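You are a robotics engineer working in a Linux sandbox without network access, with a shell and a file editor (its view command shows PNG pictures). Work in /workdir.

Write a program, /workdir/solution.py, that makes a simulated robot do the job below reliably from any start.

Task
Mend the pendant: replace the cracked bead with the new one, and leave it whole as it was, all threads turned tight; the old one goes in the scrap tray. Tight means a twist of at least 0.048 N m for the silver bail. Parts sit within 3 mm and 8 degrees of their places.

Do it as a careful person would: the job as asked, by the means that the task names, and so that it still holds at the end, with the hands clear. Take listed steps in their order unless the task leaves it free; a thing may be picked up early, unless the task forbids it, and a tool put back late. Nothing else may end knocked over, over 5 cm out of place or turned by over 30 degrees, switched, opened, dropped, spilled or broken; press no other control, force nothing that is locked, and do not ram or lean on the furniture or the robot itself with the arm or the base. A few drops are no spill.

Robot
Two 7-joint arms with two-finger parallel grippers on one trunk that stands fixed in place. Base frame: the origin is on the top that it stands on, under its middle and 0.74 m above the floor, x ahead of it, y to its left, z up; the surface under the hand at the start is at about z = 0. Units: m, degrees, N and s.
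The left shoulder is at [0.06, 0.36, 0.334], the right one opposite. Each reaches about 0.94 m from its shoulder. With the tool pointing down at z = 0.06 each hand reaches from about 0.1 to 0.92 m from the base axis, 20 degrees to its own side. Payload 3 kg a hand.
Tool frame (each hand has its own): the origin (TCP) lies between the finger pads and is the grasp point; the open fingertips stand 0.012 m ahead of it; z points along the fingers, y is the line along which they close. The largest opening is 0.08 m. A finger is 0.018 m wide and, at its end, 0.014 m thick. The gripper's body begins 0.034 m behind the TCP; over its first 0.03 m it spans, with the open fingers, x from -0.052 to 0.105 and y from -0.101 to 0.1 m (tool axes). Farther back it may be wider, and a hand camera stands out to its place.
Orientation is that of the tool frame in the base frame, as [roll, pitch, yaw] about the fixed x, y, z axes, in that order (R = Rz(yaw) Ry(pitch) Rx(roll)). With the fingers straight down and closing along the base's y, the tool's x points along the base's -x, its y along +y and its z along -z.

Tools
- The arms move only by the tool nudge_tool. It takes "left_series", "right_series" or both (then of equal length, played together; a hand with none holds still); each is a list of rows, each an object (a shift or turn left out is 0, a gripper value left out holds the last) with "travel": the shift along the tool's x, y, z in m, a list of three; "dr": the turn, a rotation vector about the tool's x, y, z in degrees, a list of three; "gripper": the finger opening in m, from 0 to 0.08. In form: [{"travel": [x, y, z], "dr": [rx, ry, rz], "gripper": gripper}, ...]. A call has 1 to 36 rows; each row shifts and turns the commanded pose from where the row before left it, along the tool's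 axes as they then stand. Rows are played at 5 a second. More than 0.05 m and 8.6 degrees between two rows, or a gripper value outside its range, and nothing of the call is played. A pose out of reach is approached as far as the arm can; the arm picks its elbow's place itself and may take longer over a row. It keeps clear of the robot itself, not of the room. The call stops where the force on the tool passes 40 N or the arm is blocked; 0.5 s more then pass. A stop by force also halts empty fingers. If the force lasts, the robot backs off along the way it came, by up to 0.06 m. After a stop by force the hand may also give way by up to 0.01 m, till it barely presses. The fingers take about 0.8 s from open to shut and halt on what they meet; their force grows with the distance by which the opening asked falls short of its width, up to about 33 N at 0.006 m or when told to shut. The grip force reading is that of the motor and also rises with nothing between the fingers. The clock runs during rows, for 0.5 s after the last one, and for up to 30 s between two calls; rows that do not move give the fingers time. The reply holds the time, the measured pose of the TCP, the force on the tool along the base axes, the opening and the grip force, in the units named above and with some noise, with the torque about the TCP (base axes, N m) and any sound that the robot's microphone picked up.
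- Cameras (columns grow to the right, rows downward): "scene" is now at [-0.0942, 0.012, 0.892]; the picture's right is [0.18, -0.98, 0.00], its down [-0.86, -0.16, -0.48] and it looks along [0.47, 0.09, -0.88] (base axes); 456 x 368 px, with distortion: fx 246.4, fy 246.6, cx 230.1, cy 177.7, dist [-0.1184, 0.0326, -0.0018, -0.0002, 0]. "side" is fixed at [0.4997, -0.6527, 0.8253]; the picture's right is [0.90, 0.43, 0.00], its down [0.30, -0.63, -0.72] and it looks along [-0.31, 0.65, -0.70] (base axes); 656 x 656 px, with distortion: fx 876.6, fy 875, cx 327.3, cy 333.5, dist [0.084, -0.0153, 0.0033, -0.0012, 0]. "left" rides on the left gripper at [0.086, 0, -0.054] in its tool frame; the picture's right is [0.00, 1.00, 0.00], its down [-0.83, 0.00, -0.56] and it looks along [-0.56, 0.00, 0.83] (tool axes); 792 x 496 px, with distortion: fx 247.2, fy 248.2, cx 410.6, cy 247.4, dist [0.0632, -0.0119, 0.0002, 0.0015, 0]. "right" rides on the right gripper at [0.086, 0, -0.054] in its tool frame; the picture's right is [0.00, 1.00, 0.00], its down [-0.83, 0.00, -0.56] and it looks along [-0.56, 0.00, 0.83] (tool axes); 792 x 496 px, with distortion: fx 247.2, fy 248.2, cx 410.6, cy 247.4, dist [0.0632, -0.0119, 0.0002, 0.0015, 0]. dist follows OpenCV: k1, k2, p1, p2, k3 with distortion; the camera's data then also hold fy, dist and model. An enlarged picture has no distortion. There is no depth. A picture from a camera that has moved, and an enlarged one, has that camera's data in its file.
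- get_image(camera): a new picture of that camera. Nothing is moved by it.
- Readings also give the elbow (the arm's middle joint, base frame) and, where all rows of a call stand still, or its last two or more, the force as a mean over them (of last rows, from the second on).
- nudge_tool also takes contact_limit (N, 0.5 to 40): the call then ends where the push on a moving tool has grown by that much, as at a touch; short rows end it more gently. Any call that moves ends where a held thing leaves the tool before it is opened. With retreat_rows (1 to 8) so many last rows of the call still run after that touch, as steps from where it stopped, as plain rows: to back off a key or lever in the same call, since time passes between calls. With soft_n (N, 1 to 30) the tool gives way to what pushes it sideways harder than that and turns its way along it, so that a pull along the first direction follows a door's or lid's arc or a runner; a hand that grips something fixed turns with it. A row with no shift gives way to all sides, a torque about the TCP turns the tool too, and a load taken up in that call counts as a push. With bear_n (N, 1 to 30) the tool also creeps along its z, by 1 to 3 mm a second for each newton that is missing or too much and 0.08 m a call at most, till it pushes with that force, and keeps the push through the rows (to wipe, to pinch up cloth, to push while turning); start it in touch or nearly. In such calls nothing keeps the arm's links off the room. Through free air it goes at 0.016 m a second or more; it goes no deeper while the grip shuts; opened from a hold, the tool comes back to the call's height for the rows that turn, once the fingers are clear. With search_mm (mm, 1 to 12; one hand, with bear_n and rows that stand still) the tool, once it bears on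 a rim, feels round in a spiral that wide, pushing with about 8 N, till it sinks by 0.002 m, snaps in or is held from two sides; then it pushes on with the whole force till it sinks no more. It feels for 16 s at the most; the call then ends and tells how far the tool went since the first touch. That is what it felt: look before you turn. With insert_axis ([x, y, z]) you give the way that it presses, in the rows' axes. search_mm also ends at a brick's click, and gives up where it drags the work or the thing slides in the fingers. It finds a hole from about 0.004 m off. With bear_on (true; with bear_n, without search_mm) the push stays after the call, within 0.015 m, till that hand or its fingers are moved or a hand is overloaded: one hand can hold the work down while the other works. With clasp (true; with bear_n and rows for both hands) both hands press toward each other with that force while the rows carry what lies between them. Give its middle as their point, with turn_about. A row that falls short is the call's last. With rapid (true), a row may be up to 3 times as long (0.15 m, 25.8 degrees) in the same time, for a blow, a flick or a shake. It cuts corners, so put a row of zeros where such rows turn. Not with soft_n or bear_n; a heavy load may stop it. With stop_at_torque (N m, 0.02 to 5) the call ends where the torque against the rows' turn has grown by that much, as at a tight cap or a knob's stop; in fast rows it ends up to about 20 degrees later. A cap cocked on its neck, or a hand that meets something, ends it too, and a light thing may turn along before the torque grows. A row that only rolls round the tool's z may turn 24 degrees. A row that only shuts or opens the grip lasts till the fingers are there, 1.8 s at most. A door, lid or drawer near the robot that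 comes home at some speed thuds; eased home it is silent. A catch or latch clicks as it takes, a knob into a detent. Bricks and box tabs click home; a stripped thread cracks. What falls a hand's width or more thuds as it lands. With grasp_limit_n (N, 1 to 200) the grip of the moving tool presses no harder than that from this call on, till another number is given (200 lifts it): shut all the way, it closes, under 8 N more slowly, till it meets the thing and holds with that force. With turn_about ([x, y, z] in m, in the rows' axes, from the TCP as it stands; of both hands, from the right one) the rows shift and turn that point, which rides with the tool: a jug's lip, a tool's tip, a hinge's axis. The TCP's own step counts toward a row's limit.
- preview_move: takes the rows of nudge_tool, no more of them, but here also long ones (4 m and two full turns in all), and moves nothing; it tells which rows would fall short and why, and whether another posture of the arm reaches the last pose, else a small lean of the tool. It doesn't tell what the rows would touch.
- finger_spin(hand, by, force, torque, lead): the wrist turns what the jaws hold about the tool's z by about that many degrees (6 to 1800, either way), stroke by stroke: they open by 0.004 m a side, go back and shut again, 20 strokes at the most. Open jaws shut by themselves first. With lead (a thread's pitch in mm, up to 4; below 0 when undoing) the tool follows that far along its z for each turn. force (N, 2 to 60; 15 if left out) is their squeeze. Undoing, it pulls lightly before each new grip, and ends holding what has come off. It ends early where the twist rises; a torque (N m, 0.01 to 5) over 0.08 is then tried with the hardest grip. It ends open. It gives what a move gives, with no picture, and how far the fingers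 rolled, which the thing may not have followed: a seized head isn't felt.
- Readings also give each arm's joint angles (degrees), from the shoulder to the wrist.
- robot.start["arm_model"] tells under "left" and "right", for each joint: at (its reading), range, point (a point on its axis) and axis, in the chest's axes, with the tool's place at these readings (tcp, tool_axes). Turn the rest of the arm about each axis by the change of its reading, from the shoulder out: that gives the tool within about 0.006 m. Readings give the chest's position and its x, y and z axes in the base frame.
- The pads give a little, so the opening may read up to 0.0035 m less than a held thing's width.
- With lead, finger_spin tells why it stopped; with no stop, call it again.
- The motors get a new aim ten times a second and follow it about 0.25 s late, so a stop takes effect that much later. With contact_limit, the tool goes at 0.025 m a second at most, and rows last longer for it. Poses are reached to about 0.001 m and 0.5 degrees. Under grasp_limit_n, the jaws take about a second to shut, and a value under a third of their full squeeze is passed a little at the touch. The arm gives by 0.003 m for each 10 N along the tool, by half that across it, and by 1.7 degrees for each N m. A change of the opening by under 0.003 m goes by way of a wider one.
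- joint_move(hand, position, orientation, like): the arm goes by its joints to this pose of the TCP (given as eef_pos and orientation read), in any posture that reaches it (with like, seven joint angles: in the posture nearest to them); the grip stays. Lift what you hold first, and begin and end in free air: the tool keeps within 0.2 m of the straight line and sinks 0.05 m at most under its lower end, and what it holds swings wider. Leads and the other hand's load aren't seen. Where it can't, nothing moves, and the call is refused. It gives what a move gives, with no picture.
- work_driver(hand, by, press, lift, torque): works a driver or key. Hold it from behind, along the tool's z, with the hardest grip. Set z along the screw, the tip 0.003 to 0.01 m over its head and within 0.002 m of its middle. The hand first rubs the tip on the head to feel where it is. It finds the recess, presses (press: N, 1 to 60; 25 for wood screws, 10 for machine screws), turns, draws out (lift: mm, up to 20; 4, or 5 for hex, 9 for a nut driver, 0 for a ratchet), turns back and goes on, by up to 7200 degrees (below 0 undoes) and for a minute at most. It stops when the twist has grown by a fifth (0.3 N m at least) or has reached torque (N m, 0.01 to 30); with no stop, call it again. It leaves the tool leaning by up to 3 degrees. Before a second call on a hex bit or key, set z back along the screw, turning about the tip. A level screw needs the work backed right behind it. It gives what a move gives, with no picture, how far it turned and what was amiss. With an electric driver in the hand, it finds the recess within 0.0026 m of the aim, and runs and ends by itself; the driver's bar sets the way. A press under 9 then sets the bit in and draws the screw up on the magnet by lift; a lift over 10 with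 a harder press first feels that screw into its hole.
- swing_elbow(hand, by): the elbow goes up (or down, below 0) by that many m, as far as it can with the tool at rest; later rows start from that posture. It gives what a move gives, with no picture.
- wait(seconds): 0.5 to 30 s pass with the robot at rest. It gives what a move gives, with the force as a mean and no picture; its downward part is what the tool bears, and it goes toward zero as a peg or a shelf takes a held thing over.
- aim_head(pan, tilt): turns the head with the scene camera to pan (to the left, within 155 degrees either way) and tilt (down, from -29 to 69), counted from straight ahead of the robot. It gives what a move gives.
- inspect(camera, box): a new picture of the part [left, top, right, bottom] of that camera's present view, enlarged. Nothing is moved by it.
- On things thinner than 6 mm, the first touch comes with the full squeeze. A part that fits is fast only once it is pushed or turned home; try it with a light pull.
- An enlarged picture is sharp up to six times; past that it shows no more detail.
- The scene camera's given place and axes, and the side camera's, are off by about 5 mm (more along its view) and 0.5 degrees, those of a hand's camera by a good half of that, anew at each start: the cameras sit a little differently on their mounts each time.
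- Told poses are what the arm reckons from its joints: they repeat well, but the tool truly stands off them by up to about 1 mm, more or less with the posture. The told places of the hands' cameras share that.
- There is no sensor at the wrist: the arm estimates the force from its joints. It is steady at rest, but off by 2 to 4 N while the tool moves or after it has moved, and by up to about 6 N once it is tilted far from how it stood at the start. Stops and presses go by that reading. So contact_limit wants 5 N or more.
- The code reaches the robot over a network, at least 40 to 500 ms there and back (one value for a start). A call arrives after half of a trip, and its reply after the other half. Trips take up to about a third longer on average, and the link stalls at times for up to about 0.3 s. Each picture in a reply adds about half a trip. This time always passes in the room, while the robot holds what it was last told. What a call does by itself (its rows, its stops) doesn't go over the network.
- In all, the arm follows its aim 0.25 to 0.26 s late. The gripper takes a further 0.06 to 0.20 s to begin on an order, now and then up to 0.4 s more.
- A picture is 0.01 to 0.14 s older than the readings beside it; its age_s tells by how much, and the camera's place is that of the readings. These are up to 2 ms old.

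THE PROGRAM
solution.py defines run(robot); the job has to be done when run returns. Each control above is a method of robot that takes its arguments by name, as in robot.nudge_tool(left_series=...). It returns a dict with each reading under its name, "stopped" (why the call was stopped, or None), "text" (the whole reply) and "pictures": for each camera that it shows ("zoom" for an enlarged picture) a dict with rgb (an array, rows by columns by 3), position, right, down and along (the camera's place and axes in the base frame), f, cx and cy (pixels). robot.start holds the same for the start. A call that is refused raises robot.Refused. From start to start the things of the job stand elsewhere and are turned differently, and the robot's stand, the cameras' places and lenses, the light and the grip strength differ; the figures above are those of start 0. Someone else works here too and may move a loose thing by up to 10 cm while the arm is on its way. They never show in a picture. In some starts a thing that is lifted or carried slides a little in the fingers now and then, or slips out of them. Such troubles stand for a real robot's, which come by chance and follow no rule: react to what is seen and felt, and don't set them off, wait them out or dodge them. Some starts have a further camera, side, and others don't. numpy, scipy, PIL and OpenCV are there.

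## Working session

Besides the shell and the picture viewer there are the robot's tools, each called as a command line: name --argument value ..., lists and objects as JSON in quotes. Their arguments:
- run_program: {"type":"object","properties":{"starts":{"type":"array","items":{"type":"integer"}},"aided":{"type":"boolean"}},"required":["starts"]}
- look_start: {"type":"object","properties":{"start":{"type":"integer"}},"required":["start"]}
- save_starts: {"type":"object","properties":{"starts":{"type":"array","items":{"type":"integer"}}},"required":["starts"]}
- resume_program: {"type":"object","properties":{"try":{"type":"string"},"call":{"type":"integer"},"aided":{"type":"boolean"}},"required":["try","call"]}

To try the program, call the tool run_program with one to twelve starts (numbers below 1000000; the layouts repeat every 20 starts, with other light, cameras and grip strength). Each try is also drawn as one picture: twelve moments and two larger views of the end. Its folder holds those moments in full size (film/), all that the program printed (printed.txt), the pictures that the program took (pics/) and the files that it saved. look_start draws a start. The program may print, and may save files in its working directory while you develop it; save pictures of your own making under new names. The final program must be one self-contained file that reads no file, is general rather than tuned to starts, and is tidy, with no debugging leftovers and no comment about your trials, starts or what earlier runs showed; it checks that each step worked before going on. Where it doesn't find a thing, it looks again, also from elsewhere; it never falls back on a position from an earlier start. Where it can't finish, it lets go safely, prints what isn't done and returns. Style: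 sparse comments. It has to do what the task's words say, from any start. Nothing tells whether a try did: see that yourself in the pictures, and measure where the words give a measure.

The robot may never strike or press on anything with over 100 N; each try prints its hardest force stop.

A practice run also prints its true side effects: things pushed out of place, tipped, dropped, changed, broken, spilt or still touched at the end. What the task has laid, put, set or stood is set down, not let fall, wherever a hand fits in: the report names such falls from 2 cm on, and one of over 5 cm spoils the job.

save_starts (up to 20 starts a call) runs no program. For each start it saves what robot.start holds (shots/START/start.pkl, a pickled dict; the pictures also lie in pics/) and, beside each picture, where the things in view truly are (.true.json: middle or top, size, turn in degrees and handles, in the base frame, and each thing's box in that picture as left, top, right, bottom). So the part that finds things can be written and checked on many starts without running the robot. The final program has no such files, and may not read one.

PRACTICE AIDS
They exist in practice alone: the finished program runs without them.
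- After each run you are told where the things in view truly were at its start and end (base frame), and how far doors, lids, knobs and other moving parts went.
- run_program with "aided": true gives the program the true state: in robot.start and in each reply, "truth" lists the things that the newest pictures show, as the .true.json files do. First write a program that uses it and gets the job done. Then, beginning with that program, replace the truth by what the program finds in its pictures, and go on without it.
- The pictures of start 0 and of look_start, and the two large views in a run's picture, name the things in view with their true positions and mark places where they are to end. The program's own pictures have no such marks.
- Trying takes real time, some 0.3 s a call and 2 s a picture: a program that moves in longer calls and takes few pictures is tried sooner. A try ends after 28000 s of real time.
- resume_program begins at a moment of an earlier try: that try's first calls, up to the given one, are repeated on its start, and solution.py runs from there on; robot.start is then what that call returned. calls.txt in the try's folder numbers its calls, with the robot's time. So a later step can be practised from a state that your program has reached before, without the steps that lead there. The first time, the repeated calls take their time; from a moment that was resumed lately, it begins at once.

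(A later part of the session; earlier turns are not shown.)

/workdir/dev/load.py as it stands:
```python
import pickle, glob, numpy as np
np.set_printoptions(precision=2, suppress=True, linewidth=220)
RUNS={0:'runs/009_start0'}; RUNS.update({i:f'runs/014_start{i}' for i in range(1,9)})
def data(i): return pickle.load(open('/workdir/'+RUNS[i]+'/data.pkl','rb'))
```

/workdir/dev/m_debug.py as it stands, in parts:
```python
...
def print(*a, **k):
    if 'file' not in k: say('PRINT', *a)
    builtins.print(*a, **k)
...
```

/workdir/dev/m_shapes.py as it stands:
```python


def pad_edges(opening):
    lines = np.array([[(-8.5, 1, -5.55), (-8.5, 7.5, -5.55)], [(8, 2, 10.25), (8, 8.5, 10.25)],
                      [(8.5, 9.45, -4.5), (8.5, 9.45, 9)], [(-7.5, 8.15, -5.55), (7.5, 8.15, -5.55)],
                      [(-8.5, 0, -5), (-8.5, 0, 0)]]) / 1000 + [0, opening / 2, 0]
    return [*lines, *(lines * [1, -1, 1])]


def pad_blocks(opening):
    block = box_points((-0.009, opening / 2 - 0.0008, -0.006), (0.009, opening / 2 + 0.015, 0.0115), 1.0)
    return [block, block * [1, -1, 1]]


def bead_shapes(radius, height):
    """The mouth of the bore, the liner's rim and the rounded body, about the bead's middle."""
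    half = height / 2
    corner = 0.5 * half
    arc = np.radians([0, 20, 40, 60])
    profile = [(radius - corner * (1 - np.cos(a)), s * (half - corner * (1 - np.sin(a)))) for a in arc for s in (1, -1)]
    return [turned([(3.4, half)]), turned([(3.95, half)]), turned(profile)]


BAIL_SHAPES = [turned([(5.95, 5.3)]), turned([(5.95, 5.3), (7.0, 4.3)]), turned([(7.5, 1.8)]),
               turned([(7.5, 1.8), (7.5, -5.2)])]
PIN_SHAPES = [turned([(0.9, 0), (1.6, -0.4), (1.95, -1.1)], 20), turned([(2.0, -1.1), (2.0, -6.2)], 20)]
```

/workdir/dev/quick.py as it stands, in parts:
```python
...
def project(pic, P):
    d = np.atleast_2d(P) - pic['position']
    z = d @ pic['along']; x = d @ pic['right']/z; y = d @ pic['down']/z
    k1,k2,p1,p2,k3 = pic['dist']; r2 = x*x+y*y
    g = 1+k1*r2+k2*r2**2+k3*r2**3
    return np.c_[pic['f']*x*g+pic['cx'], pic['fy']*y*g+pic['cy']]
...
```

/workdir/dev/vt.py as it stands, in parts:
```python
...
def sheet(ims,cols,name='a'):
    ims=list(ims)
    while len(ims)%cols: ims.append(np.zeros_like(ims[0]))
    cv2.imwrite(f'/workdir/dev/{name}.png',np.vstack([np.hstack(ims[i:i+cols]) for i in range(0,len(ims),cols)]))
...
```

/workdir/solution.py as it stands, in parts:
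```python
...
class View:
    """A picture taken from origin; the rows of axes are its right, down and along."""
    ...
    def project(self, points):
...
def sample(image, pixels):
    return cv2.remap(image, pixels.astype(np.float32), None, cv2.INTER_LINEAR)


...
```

```bash
cd /workdir; cut -c1-260 runs/019_start0/log.txt
```

```text
   0.0 calibrate left True [ 0.0845 -0.0010 -0.0546]
   2.9 calibrate right True [ 0.0865 -0.0018 -0.0529]
  10.1 survey board [ 0.1888 -0.0228] [0.1998 0.1003] tray [0.2260 0.1185] pin [ 0.2095 -0.0225  0.1400] leaf [ 0.4135 -0.0435]
  10.1   measure new bead True fit [ 0.1677 -0.1770  0.0160] score 0.73 moved [1.3, 1.5, 0.0] n=1 up [0.0, -0.0, 1.0] [[-0.8700000047683716, -0.27000001072883606, 0.14000000059604645], 1.9] true [0.169, -0.175, 0.016] tilt 0 yaw 171.0 @None
  10.1 STEP bail tight -> loose
  17.8   sight fit [ 0.2097 -0.0203  0.1399] score 0.64 moved [0.2, 2.2, -2.1] n=1 up [-0.0, 0.0, 1.0] [0.21, -0.02, 0.074] true [0.21, -0.02, 0.145] tilt 0 yaw -90.0 @None
  17.8   bail 0.13985817215951196 [[0.23000000417232513, -0.36000001430511475, 0.33000001311302185], 1.4]
  22.0   lower short 0.2 [ 0.2105 -0.0208  0.1481] [-0.6, -0.8, 0.8]
  93.8 finger_spin {'hand': 'left', 'force': 15, 'by': -1800, 'lead': -0.8} [0.2094, -0.0201, 0.1497] [0.4, -0.2, -0.6] w 0.023 rolled -950.0 | None | strokes: 6
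  93.8 STEP bail pin -> loose
 102.9   sight fit [ 0.2100 -0.0200  0.1415] score 0.63 moved [0.2, 0.3, -0.3] n=1 up [-0.0, 0.0, 1.0] [0.21, -0.02, 0.074] true [0.21, -0.02, 0.147] tilt 0 yaw 142.0 @None
 102.9   bail 0.14153869169351163 [[0.23000000417232513, -0.36000001430511475, 0.4000000059604645], 1.2]
 106.3   lower short 0.4 [ 0.2103 -0.0199  0.1499] [1.0, -1.2, 0.8]
 150.3 finger_spin {'hand': 'left', 'force': 15, 'by': -1800, 'lead': -0.8} [0.2097, -0.0197, 0.1548] [1.4, -2.0, -2.1] w 0.0141 rolled -590.0 | it has come off its thread and is still held | stopped: it has come off its thread and is still held
 150.3   grasp bail w 0.0141 [0.0001 0.0000 0.0090]
 151.5 STEP bail held -> loose
 151.5   choose left (array([ 0.2501, -0.1350,  0.0225]), -14, 0, 'room', 1.0)
 160.3   lower short 0.7 [ 0.2502 -0.1349  0.0232] [1.4, -0.6, -0.2]
 162.9   measure bail True fit [ 0.2496 -0.1347  0.0140] score 0.75 moved [-0.6, 0.2, 0.0] n=1 up [-0.0, 0.0, 1.0] [[0.15000000596046448, -0.3100000023841858, 0.49000000953674316], 1.0] true [0.25, -0.134, 0.019] tilt 0 yaw -50.0 @None
 162.9 STEP pink bead pin -> loose
 171.8   sight fit [ 0.2100 -0.0201  0.1398] score 0.61 moved [0.0, -0.0, -0.1] n=1 up [0.0, -0.0, 1.0] [0.21, -0.02, 0.074] true [0.25, -0.134, 0.019] tilt 0 yaw -50.0 @None
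 176.1   lower short -0.1 [ 0.2105 -0.0198  0.1367] [0.7, -1.1, 1.2]
 178.3   grasp pink bead w 0.0129 [ 0.0004 -0.0000  0.0088]
 180.1 STEP pink bead held -> loose
 180.1   choose left (array([ 0.1903, -0.1203,  0.0213]), -50, 0, 'room', 1.0)
 188.6 nudge_tool {'contact_limit': 7} [0.1905, -0.1204, 0.0221] [0.4, -1.3, 1.1] w 0.0129 rolled None | stopped in row 8 (left hand): the force on the tool changed by as much as was asked; the commanded pose now lies on the row's line, as far along as the too
 188.6   lower short 0.8 [ 0.1905 -0.1204  0.0221] [0.4, -1.3, 1.1]
 191.1   measure pink bead True fit [ 0.1901 -0.1201  0.0130] score 0.78 moved [-0.3, 0.2, 0.0] n=1 up [-0.0, 0.0, 1.0] [[0.5199999809265137, -0.23999999463558197, 0.5600000023841858], 0.3] true [0.19, -0.12, 0.013] tilt 0 yaw -124.0 @None
 191.1 STEP black bead pin -> loose
 196.3   pin fit [ 0.2100 -0.0199  0.1398] score 0.62 moved [0.0, 0.2, 0.0] n=1 up [0.0, 0.0, 1.0] [0.21, -0.02, 0.074]
 201.1   lower short -0.2 [ 0.2104 -0.0203  0.1256] [0.5, -1.5, 1.4]
 203.3   grasp black bead w 0.015 [0.0005 0.0000 0.0083]
 205.3 STEP black bead held -> loose
 205.3   choose left (array([ 0.1305, -0.1051,  0.0213]), -6, 0, 'room', 0.93)
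 213.4   lower short 1.1 [ 0.1304 -0.1055  0.0224] [1.2, -0.7, 2.6]
 216.0   measure black bead True fit [ 0.1298 -0.1055  0.0135] score 0.72 moved [-0.6, 0.0, 0.0] n=1 up [0.0, 0.0, 1.0] [[0.1899999976158142, -0.30000001192092896, -0.23999999463558197], 0.5] true [0.13, -0.105, 0.014] tilt 0 yaw -80.0 @None
 216.0 STEP amber bead pin -> loose
 220.9   pin fit [ 0.2100 -0.0198  0.1398] score 0.62 moved [-0.0, 0.1, 0.0] n=1 up [0.0, 0.0, 1.0] [0.21, -0.02, 0.074]
 226.3   lower short 0.5 [ 0.2102 -0.0198  0.1133] [0.6, -0.6, 1.6]
 228.5   grasp amber bead w 0.0169 [ 0.0002 -0.0000  0.0080]
 230.7 STEP amber bead held -> loose
 230.7   choose left (array([ 0.2652, -0.1800,  0.0220]), -14, 0, 'room', 1.0)
 236.3 LOW ELBOW left [0.244, 0.183, 0.538] [0.2651, -0.1802, 0.0519]
 237.2 LOW ELBOW left [0.2459, 0.1791, 0.532] [0.2652, -0.1801, 0.0424]
 239.5 nudge_tool {'contact_limit': 7} [0.2655, -0.1798, 0.0226] [0.7, -1.3, 1.3] w 0.0167 rolled None | stopped in row 8 (left hand): the force on the tool changed by as much as was asked; the commanded pose now lies on the row's line, as far along as the too
 239.5 LOW ELBOW left [0.2501, 0.171, 0.5199] [0.2655, -0.1798, 0.0226]
 239.5   lower short 0.6 [ 0.2655 -0.1798  0.0226] [0.7, -1.3, 1.3]
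 240.9 LOW ELBOW left [0.2501, 0.171, 0.5199] [0.2655, -0.1798, 0.0226]
 242.1 LOW ELBOW left [0.2429, 0.1829, 0.539] [0.265, -0.1801, 0.0529]
 242.1   measure amber bead True fit [ 0.2650 -0.1801  0.0145] score 0.81 moved [-0.4, -0.3, 0.0] n=1 up [-0.0, 0.0, 1.0] [[0.6800000071525574, -0.9900000095367432, 0.10999999940395355], 0.8] true [0.265, -0.18, 0.015] tilt 0 yaw -85.0 @None
 242.1 STEP cracked bead pin -> tray
 247.4   pin fit [ 0.2103 -0.0200  0.1398] score 0.60 moved [0.4, -0.1, 0.0] n=1 up [0.0, 0.0, 1.0] [0.21, -0.02, 0.074]
 254.3   lower short 0.6 [ 0.2134 -0.0205  0.0981] [1.2, -2.5, 1.2]
 256.5   grasp cracked bead w 0.0207 [-0.0023 -0.0000  0.0076]
 258.9 STEP cracked bead held -> tray
 258.9   choose left (array([0.2271, 0.1185, 0.0289]), 0, 25, 'room', 0.82)
 267.6 nudge_tool {'contact_limit': 7} [0.2279, 0.119, 0.0293] [0.9, -2.0, 0.8] w 0.0207 rolled None | stopped in row 5 (left hand): the force on the tool changed by as much as was asked; the commanded pose now lies on the row's line, as far along as the tool 
 267.6   lower short 8.4 [0.2279 0.1190 0.0293] [0.9, -2.0, 0.8]
 270.2   measure cracked bead True fit [0.2278 0.1190 0.0200] score 0.71 moved [0.4, -0.0, 0.0] n=3 up [0.0, 0.0, 1.0] [[-0.1899999976158142, -0.33000001311302185, 0.05000000074505806], 1.8] true [0.228, 0.119, 0.02] tilt 0 yaw -72.0 @None
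 270.2 STEP new bead loose -> pin
 270.2   choose left (array([ 0.1677, -0.1770,  0.0250]), -14, 0, 'room', 0.28)
 277.8 LOW ELBOW left [0.2251, 0.1749, 0.5469] [0.1684, -0.1771, 0.0552]
 277.8   measure new bead True fit [ 0.1689 -0.1754  0.0160] score 0.69 moved [1.3, 1.6, 0.0] n=1 up [0.0, 0.0, 1.0] [[-0.5299999713897705, -0.3100000023841858, 0.17000000178813934], 0.6] true [0.169, -0.175, 0.016] tilt 0 yaw 171.0 @None
 278.9 LOW ELBOW left [0.227, 0.1718, 0.5421] [0.169, -0.1753, 0.0451]
 281.1 LOW ELBOW left [0.23, 0.1621, 0.5301] [0.1688, -0.1752, 0.0251]
 281.1   lower short 0.1 [ 0.1688 -0.1752  0.0251] [0.6, -0.5, 1.0]
 283.1 LOW ELBOW left [0.23, 0.1621, 0.5301] [0.1688, -0.1752, 0.0251]
 283.1   grasp new bead w 0.0209 [-0.0001 -0.0000  0.0091]
 284.3 LOW ELBOW left [0.226, 0.1712, 0.542] [0.169, -0.1754, 0.045]
 284.3 STEP new bead held -> pin
 289.6   pin fit [ 0.2100 -0.0198  0.1398] score 0.64 moved [-0.4, 0.1, 0.0] n=1 up [0.0, 0.0, 1.0] [0.21, -0.02, 0.074]
 289.6   sits_well True fit [ 0.2102 -0.0203  0.1594] score 0.81 moved [-0.1, 0.2, 0.0] n=1 up [0.0, -0.0, 1.0] [-0.0001  0.0001  0.0091] true [0.21, -0.02, 0.159] tilt 0 yaw 170.0 @None tcp [ 0.2102 -0.0205  0.1685]
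 294.3   lower short -0.6 [ 0.2100 -0.0204  0.1072] [0.6, -2.0, 1.4]
 297.9   on_seat True fit [ 0.2101 -0.0203  0.0908] score 0.61 moved [0.1, -0.4, 0.0] n=1 up [0.0, 0.0, 1.0] [[-0.6600000262260437, -0.30000001192092896, -0.23000000417232513], 1.8] true [0.211, -0.02, 0.091] tilt 1 yaw 167.0 @None
 297.9 STEP amber bead loose -> pin
 297.9   choose left (array([ 0.2650, -0.1801,  0.0220]), -14, 0, 'room', 1.0)
 303.5 LOW ELBOW left [0.263, 0.193, 0.5279] [0.2652, -0.1798, 0.0525]
 303.5   measure amber bead True fit [ 0.2652 -0.1801  0.0145] score 0.81 moved [0.2, -0.1, 0.0] n=1 up [0.0, 0.0, 1.0] [[0.6800000071525574, -1.0, 0.07000000029802322], 0.7] true [0.265, -0.18, 0.015] tilt 0 yaw -85.0 @None
 304.7 LOW ELBOW left [0.2648, 0.189, 0.5219] [0.2647, -0.1796, 0.0415]
 306.7 LOW ELBOW left [0.271, 0.1822, 0.5089] [0.2649, -0.1805, 0.0224]
 306.7   lower short 0.4 [ 0.2649 -0.1805  0.0224] [1.1, -1.4, 0.7]
 308.7 LOW ELBOW left [0.2691, 0.1809, 0.509] [0.2653, -0.1804, 0.0222]
 308.7   grasp amber bead w 0.0169 [0.0001 0.0000 0.0077]
 309.9 LOW ELBOW left [0.2653, 0.1889, 0.522] [0.265, -0.1801, 0.0422]
 309.9 STEP amber bead held -> pin
 315.4   pin fit [ 0.2099 -0.0197  0.1398] score 0.66 moved [-0.1, 0.1, 0.0] n=1 up [0.0, 0.0, 1.0] [0.21, -0.02, 0.074]
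 315.4   sits_well True fit [ 0.2093 -0.0197  0.1605] score 0.84 moved [-0.4, 0.2, 0.0] n=1 up [-0.0, 0.0, 1.0] [0.0003 0.0000 0.0077] true [0.209, -0.02, 0.161] tilt 1 yaw -87.0 @None tcp [ 0.2099 -0.0199  0.1682]
 320.0   lower short -0.2 [ 0.2102 -0.0201  0.1128] [1.0, -1.4, 0.7]
 323.6   on_seat True fit [ 0.2094 -0.0197  0.1053] score 0.66 moved [-0.4, 0.0, 0.0] n=1 up [0.0, 0.0, 1.0] [[0.6899999976158142, -0.8899999856948853, -0.25999999046325684], 1.1] true [0.21, -0.019, 0.105] tilt 0 yaw -87.0 @None
 323.6 STEP black bead loose -> pin
 323.6   choose left (array([ 0.1298, -0.1055,  0.0220]), -6, 0, 'room', 0.92)
 330.6   measure black bead True fit [ 0.1301 -0.1052  0.0135] score 0.70 moved [0.3, 0.3, 0.0] n=1 up [-0.0, -0.0, 1.0] [[0.1899999976158142, -0.28999999165534973, -0.3499999940395355], 0.2] true [0.13, -0.105, 0.014] tilt 0 yaw -80.0 @None
 333.9   lower short -0.0 [ 0.1299 -0.1056  0.0220] [1.4, -0.8, 1.2]
 335.9   grasp black bead w 0.015 [-0.0000  0.0000  0.0085]
 337.5 STEP black bead held -> pin
 342.3   pin fit [ 0.2100 -0.0198  0.1398] score 0.66 moved [0.1, -0.1, 0.0] n=1 up [0.0, 0.0, 1.0] [0.21, -0.02, 0.074]
 342.3   sits_well True fit [ 0.2096 -0.0196  0.1596] score 0.85 moved [0.2, 0.1, 0.0] n=1 up [-0.0, 0.0, 1.0] [-0.0001  0.0001  0.0085] true [0.209, -0.02, 0.16] tilt 0 yaw -88.0 @None tcp [ 0.2094 -0.0197  0.1681]
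 346.2   lower short 0.8 [ 0.2102 -0.0204  0.1266] [0.0, -1.7, 1.6]
 349.4   on_seat True fit [ 0.2104 -0.0203  0.1173] score 0.63 moved [0.4, -0.5, -0.0] n=1 up [-0.0, 0.0, 1.0] [[0.20000000298023224, -0.3199999928474426, -0.6899999976158142], 0.8] true [0.21, -0.02, 0.117] tilt 0 yaw -87.0 @None
 349.4 STEP pink bead loose -> pin
 349.4   choose left (array([ 0.1901, -0.1201,  0.0220]), -50, 0, 'room', 1.0)
 354.9   measure pink bead True fit [ 0.1898 -0.1199  0.0130] score 0.78 moved [-0.3, 0.2, -0.0] n=1 up [0.0, 0.0, 1.0] [[0.5199999809265137, -0.23999999463558197, 0.5199999809265137], 0.3] true [0.19, -0.12, 0.013] tilt 0 yaw -124.0 @None
 358.1   lower short -0.3 [ 0.1897 -0.1201  0.0217] [0.9, -1.9, 0.7]
 360.1   grasp pink bead w 0.0129 [0.0002 0.0000 0.0089]
 361.7 STEP pink bead held -> pin
 366.6   pin fit [ 0.2103 -0.0199  0.1398] score 0.62 moved [0.3, -0.1, -0.0] n=1 up [0.0, 0.0, 1.0] [0.21, -0.02, 0.074]
 366.6   sits_well True fit [ 0.2096 -0.0196  0.1589] score 0.83 moved [0.0, 0.1, -0.0] n=1 up [-0.0, 0.0, 1.0] [0.0002 0.0001 0.0089] true [0.21, -0.019, 0.159] tilt 1 yaw -89.0 @None tcp [ 0.2097 -0.0198  0.1678]
 370.2   lower short 0.1 [ 0.2102 -0.0200  0.1368] [1.2, -1.6, 1.2]
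 373.4   on_seat True fit [ 0.2104 -0.0203  0.1278] score 0.60 moved [0.1, -0.4, 0.0] n=1 up [-0.0, 0.0, 1.0] [[0.5400000214576721, -0.25999999046325684, 0.1899999976158142], 0.8] true [0.21, -0.02, 0.128] tilt 0 yaw -89.0 @None
 373.4 STEP bail loose -> tight
 373.4   choose left (array([ 0.2496, -0.1347,  0.0220]), -14, 0, 'room', 1.0)
 378.9   measure bail True fit [ 0.2497 -0.1349  0.0140] score 0.75 moved [0.0, -0.2, 0.0] n=1 up [-0.0, 0.0, 1.0] [[0.1599999964237213, -0.3199999928474426, 0.47999998927116394], 1.0] true [0.25, -0.134, 0.019] tilt 0 yaw -50.0 @None
 382.0   lower short -0.0 [ 0.2496 -0.1346  0.0220] [1.0, -2.3, 1.9]
 384.2   grasp bail w 0.0141 [-0.0001 -0.0000  0.0080]
 385.8 STEP bail held -> tight
 390.8   pin fit [ 0.2101 -0.0200  0.1398] score 0.58 moved [-0.2, -0.1, 0.0] n=1 up [0.0, -0.0, 1.0] [0.21, -0.02, 0.074]
 390.8   sits_well True fit [ 0.2102 -0.0191  0.1599] score 0.58 moved [-0.3, 0.3, 0.0] n=1 up [0.0, 0.0, 1.0] [0.0001 0.0001 0.0080] true [0.211, -0.019, 0.165] tilt 0 yaw -51.0 @None tcp [ 0.2104 -0.0193  0.1679]
 393.4 nudge_tool {'contact_limit': 7} [0.21, -0.0202, 0.1509] [-0.1, -0.6, 0.6] w 0.0141 rolled None | stopped in row 3 (left hand): the force on the tool changed by as much as was asked; the commanded pose now lies on the row's line, as far along as the tool
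 393.4   lower short 1.1 [ 0.2100 -0.0202  0.1509] [-0.1, -0.6, 0.6]
 452.7 finger_spin {'hand': 'left', 'force': 15, 'by': 720, 'lead': 0.8, 'torque': 0.06} [0.2098, -0.02, 0.1491] [1.7, -1.8, -0.2] w 0.0234 rolled 478.0 | None | strokes: 9
 452.7 STEP bail pin -> tight
 458.6   sight fit [ 0.2098 -0.0200  0.1417] score 0.62 moved [-0.3, -0.1, -0.1] n=1 up [-0.0, -0.0, 1.0] [0.21, -0.02, 0.074] true [0.21, -0.02, 0.147] tilt 0 yaw -168.0 @None
 458.6   bail 0.1417099294104824 [[0.2199999988079071, -0.36000001430511475, 0.3400000035762787], 1.4]
 462.3   lower short -0.2 [ 0.2097 -0.0204  0.1495] [2.1, -0.9, 1.6]
 529.5 finger_spin {'hand': 'left', 'force': 15, 'by': 1800, 'lead': 0.8, 'torque': 0.06} [0.2098, -0.0202, 0.1459] [0.4, -1.7, 0.5] w 0.0239 rolled 965.0 | the twist at the wrist rose to the torque asked for | stopped: the twist at the wrist rose to the torqu
 550.5 finger_spin {'hand': 'left', 'force': 15, 'by': 30, 'torque': 0.06} [0.2098, -0.0203, 0.1452] [1.4, -0.6, -0.1] w 0.023 rolled 2.0 | the twist at the wrist rose to the torque asked for | stopped: the twist at the wrist rose to the torque asked for
 557.1   sight fit [ 0.2097 -0.0198  0.1403] score 0.63 moved [-0.2, 0.2, -1.5] n=1 up [0.0, 0.0, 1.0] [0.21, -0.02, 0.074] true [0.21, -0.02, 0.145] tilt 0 yaw -52.0 @None
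 557.1   bail 0.14031054717159672 [[0.23000000417232513, -0.3799999952316284, 0.41999998688697815], 1.2]
 557.1 PRINT The pendant is mended.
 564.9 END; cpu 8 wall 1129
```

View /workdir/runs/019_start0/film.png

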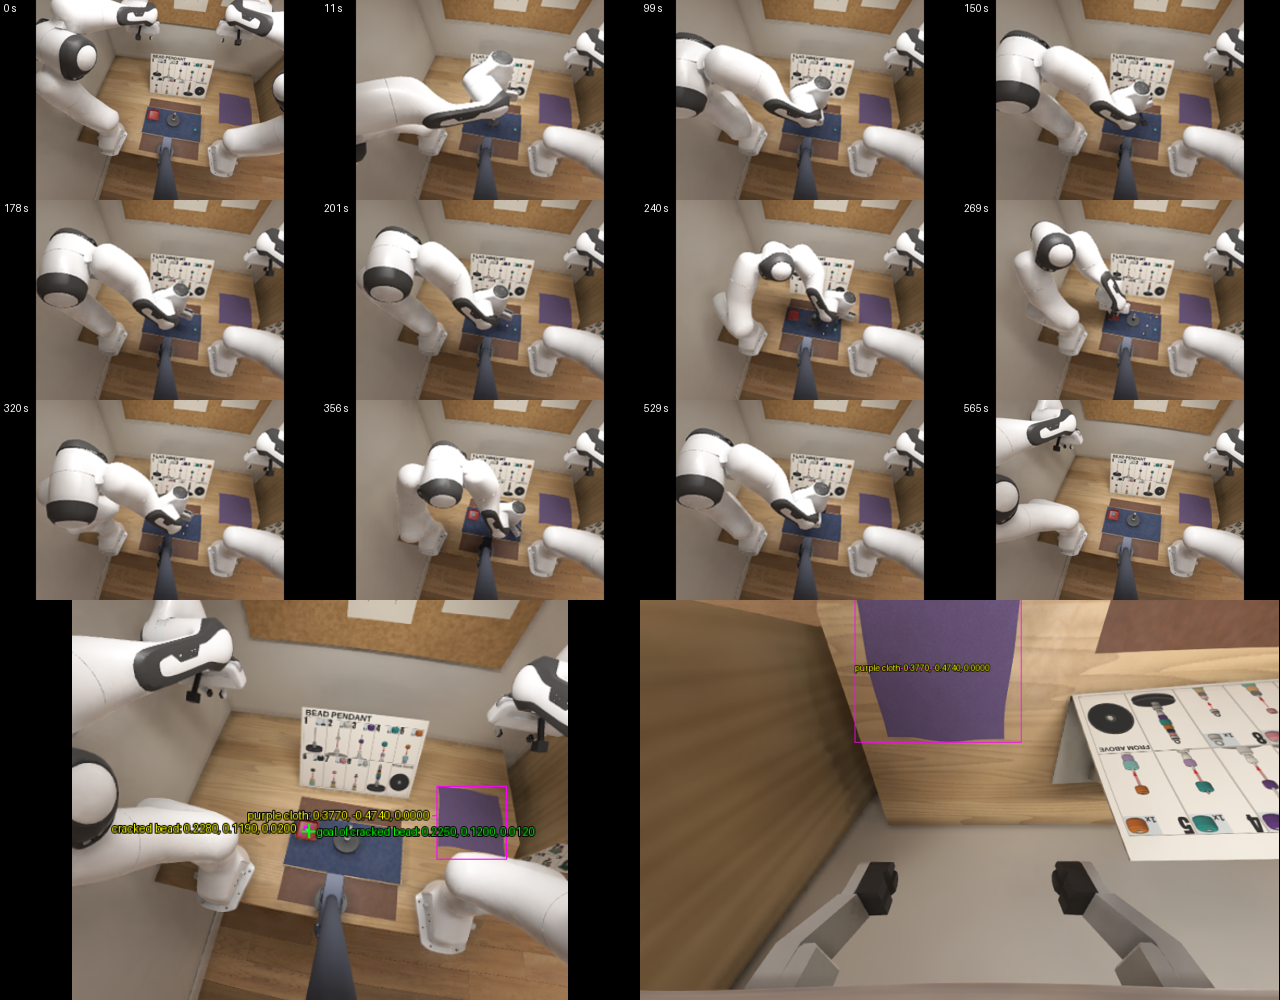

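```bash
cd /workdir/runs; ls -la --time-style=full-iso 019_start0 | head -20; ls 019_start0/pics | wc -l; ls --time-style=full-iso -l 019_start0/pics | awk '{print $7,$9}' | grep png | head -50; head -30 019_start0/calls.txt | cut -c1-200; for d in 009_start0 014_start2 014_start3 014_start5 016_start2 017_start0; do stat -c '%y %n' $d/printed.txt; wc -l $d/calls.txt; done; uptime; nproc
```

```text
total 17872
drwxr-xr-x  4 agent agent     4096 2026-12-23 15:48:37.158672924 +0000 .
drwxr-xr-x 27 agent agent     4096 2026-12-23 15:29:24.950630811 +0000 ..
-rw-r--r--  1 agent agent     4779 1970-01-01 00:00:00.000000000 +0000 calls.txt
drwxr-xr-x  2 agent agent     4096 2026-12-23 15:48:37.126672923 +0000 film
-rw-r--r--  1 agent agent  1269132 1970-01-01 00:00:00.000000000 +0000 film.png
-rw-r--r--  1 agent agent    14062 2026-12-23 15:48:14.938672112 +0000 log.txt
drwxr-xr-x  2 agent agent     4096 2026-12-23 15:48:08.058712963 +0000 pics
-rw-r--r--  1 agent agent       33 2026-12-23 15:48:14.938672112 +0000 printed.txt
-rw-r--r--  1 agent agent 16932806 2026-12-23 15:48:14.938672112 +0000 shots.pkl
-rw-r--r--  1 agent agent    53182 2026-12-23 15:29:24.958395155 +0000 solution.py
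82
00:00:00.000000000 000_left.png
00:00:00.000000000 000_right.png
00:00:00.000000000 000_scene.png
00:00:00.000000000 000_side.png
00:00:00.000000000 001_zoom.png
00:00:00.000000000 003_zoom.png
00:00:00.000000000 007_left.png
00:00:00.000000000 008_zoom.png
00:00:00.000000000 012_zoom.png
00:00:00.000000000 015_zoom.png
00:00:00.000000000 024_zoom.png
00:00:00.000000000 026_zoom.png
00:00:00.000000000 042_zoom.png
00:00:00.000000000 047_zoom.png
00:00:00.000000000 049_zoom.png
00:00:00.000000000 064_zoom.png
00:00:00.000000000 068_zoom.png
00:00:00.000000000 083_zoom.png
00:00:00.000000000 087_zoom.png
00:00:00.000000000 102_zoom.png
00:00:00.000000000 106_zoom.png
00:00:00.000000000 116_left.png
00:00:00.000000000 123_zoom.png
00:00:00.000000000 128_zoom.png
00:00:00.000000000 137_zoom.png
00:00:00.000000000 142_zoom.png
00:00:00.000000000 148_zoom.png
00:00:00.000000000 156_zoom.png
00:00:00.000000000 162_zoom.png
00:00:00.000000000 167_zoom.png
00:00:00.000000000 176_zoom.png
00:00:00.000000000 181_zoom.png
00:00:00.000000000 186_zoom.png
00:00:00.000000000 195_zoom.png
00:00:00.000000000 200_zoom.png
00:00:00.000000000 206_zoom.png
00:00:00.000000000 214_zoom.png
00:00:00.000000000 222_zoom.png
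00:00:00.000000000 224_zoom.png
00:00:00.000000000 237_zoom.png
00:00:00.000000000 239_zoom.png
1 0.1 s inspect
2 2.9 s nudge_tool
3 3.0 s inspect
4 5.7 s nudge_tool
5 10.1 s nudge_tool
6 10.2 s get_image
7 10.8 s inspect
8 13.9 s nudge_tool
9 14.9 s nudge_tool
10 14.9 s inspect
11 17.8 s nudge_tool
12 17.9 s inspect
13 20.0 s nudge_tool
14 22.0 s nudge_tool
15 93.8 s finger_spin
16 95.0 s nudge_tool
17 98.9 s nudge_tool
18 99.9 s nudge_tool
19 100.0 s inspect
20 102.9 s nudge_tool
21 103.0 s inspect
22 104.6 s nudge_tool
23 106.3 s nudge_tool
24 150.3 s finger_spin
25 151.5 s nudge_tool
26 151.8 s preview_move
27 152.8 s nudge_tool
28 155.2 s nudge_tool
29 157.2 s nudge_tool
30 158.2 s nudge_tool
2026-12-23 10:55:43.474030620 +0000 009_start0/printed.txt
190 009_start0/calls.txt
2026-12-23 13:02:16.402308135 +0000 014_start2/printed.txt
190 014_start2/calls.txt
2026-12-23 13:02:08.546307848 +0000 014_start3/printed.txt
191 014_start3/calls.txt
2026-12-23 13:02:40.942309032 +0000 014_start5/printed.txt
190 014_start5/calls.txt
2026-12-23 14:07:50.354788356 +0000 016_start2/printed.txt
291 016_start2/calls.txt
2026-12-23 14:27:48.025668690 +0000 017_start0/printed.txt
150 017_start0/calls.txt
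 15:49:09 up  7:06,  0 users,  load average: 0.00, 0.00, 0.01
2
```

```bash
cd /workdir/runs; for d in 009_start0 014_start{1..8} 015_start2 016_start2 017_start0; do echo $d $(stat -c '%y' $d/solution.py | cut -c12-19) $(stat -c '%y' $d/printed.txt| cut -c12-19) $(tail -1 $d/calls.txt); done
cd ../dev; python - <<'E'
import pickle,numpy as np,cv2,json
from vt import *
ims=[]
for i in (2,0,1):
    s=pickle.load(open(f'../shots/{i}/start.pkl','rb')); p=s['pictures']['scene']
    v=View(p,p['position'],np.array([p[k] for k in('right','down','along')]))
    x,y=np.meshgrid(np.arange(.9,-.3,-.003),np.arange(.9,-.9,-.003),indexing='ij')
    im=sample(v.rgb,v.project(np.stack([x,y,x*0],-1)))[:,:,::-1].copy()
    for yy in np.arange(-.8,.81,.1): c=int((.9-yy)/.003); cv2.line(im,(c,0),(c,8),(0,255,0)); cv2.putText(im,f'{yy:.1f}',(c-12,20),0,.35,(0,255,0))
    for xx in np.arange(-.2,.81,.1): c=int((.9-xx)/.003); cv2.putText(im,f'{xx:.1f}',(0,c+3),0,.35,(0,255,0))
    ims.append(im)
sheet(ims,3)
E
```

```text
009_start0 10:44:34 10:55:43 190 470.5 s inspect
014_start1 12:42:11 12:50:16 64 205.2 s get_image
014_start2 12:42:52 13:02:16 190 518.2 s inspect
014_start3 12:42:57 13:02:08 191 493.4 s inspect
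014_start4 12:42:54 12:54:05 124 289.7 s get_image
014_start5 12:42:58 13:02:40 190 532.7 s inspect
014_start6 12:42:12 12:50:41 64 198.1 s get_image
014_start7 12:42:08 12:55:17 180 348.4 s get_image
014_start8 12:42:07 12:51:33 63 217.7 s get_image
015_start2 13:05:41 13:29:00 213 658.6 s get_image
016_start2 13:40:17 14:07:50 291 557.1 s nudge_tool
017_start0 14:23:22 14:27:48 150 249.1 s nudge_tool
```

View /workdir/dev/a.png

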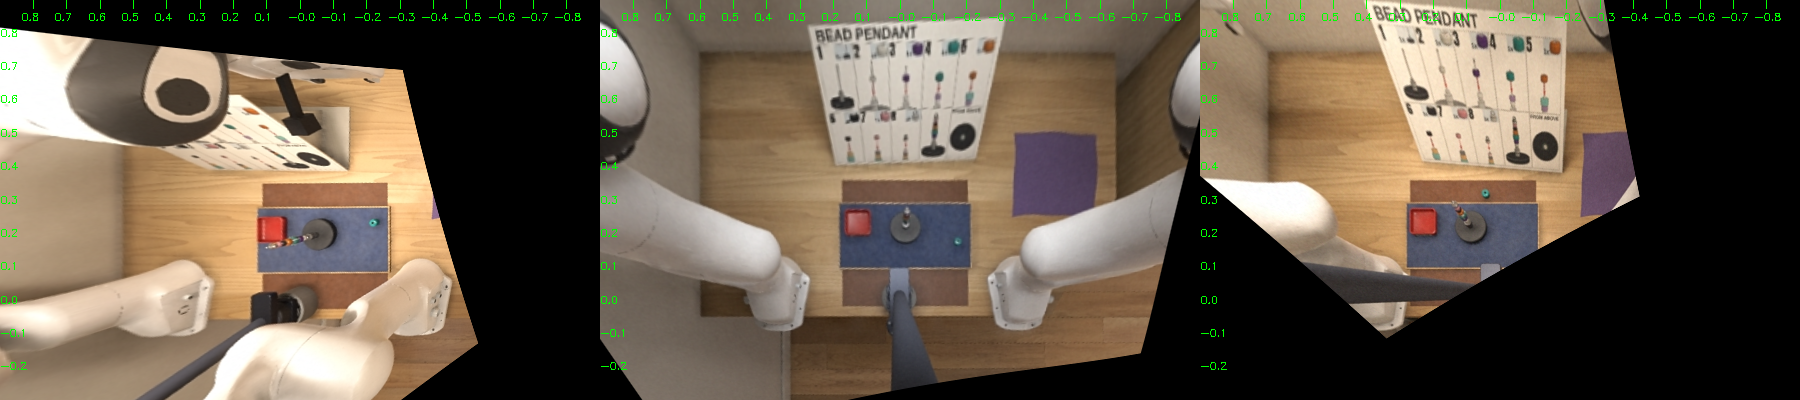

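```bash
cd /workdir/runs; for d in 009_start0 014_start{2,3,5}; do echo $d; python - $d <<'E'
import sys,pickle
D=pickle.load(open(sys.argv[1]+'/data.pkl','rb'))
print([(d['tag'].split()[0],d['truth']['silver bail']['yaw'],d['truth']['silver bail']['centre'][2]) for d in D if 'bail' in d['tag'] or d['tag'] in('spun','end','stack a')])
E
grep -o "fingers rolled.*" $d/printed.txt | cut -c1-90; done
```

```text
009_start0
[('stack', -90.0, 0.145), ('at', -90.0, 0.145), ('off', -88.0, 0.166), ('pin', -88.0, 0.166), ('low', -90.0, 0.032), ('parked', -90.0, 0.019), ('pick', -90.0, 0.019), ('picked', -90.0, 0.019), ('over', -87.0, 0.166), ('pin', -87.0, 0.166), ('on', -87.0, 0.148), ('spun', -132.0, 0.147), ('spun', -84.0, 0.145), ('end', -84.0, 0.145)]
fingers rolled: -950.0; strokes: 6
fingers rolled: -540.0; strokes: 4; stopped: it has come off its thread and is still held
fingers rolled: 768.0; strokes: 9
fingers rolled: 673.0; strokes: 6; stopped: the twist at the wrist rose to the torque aske
014_start2
[('stack', -90.0, 0.145), ('at', -90.0, 0.145), ('off', -87.0, 0.166), ('pin', -87.0, 0.166), ('low', -144.0, 0.032), ('parked', -144.0, 0.019), ('pick', -144.0, 0.019), ('picked', -144.0, 0.02), ('over', -88.0, 0.166), ('pin', -88.0, 0.166), ('on', -86.0, 0.15), ('spun', 163.0, 0.146), ('spun', -8.0, 0.145), ('end', -8.0, 0.145)]
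fingers rolled: -940.0; strokes: 6
fingers rolled: -540.0; strokes: 4; stopped: it has come off its thread and is still held
fingers rolled: 1190.0; strokes: 7
fingers rolled: 482.0; strokes: 5; stopped: the twist at the wrist rose to the torque aske
014_start3
[('stack', -90.0, 0.145), ('at', -90.0, 0.145), ('off', -88.0, 0.165), ('pin', -88.0, 0.165), ('low', -90.0, 0.031), ('parked', -90.0, 0.019), ('pick', -90.0, 0.019), ('picked', -90.0, 0.019), ('over', -87.0, 0.166), ('pin', -87.0, 0.166), ('on', -87.0, 0.148), ('spun', 154.0, 0.146), ('spun', -82.0, 0.145), ('end', -82.0, 0.145)]
fingers rolled: -950.0; strokes: 6
fingers rolled: -540.0; strokes: 4; stopped: it has come off its thread and is still held
fingers rolled: 839.0; strokes: 11
fingers rolled: 587.0; strokes: 6; stopped: the twist at the wrist rose to the torque aske
014_start5
[('stack', -90.0, 0.145), ('at', -90.0, 0.145), ('off', -87.0, 0.166), ('pin', -87.0, 0.166), ('low', -90.0, 0.032), ('parked', -90.0, 0.019), ('pick', -90.0, 0.019), ('picked', -89.0, 0.019), ('over', -87.0, 0.166), ('pin', -87.0, 0.166), ('on', -87.0, 0.148), ('spun', -147.0, 0.146), ('spun', -75.0, 0.145), ('end', -75.0, 0.145)]
fingers rolled: -950.0; strokes: 6
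fingers rolled: -540.0; strokes: 4; stopped: it has come off its thread and is still held
fingers rolled: 1140.0; strokes: 7
fingers rolled: 279.0; strokes: 6; stopped: the twist at the wrist rose to the torque aske
```

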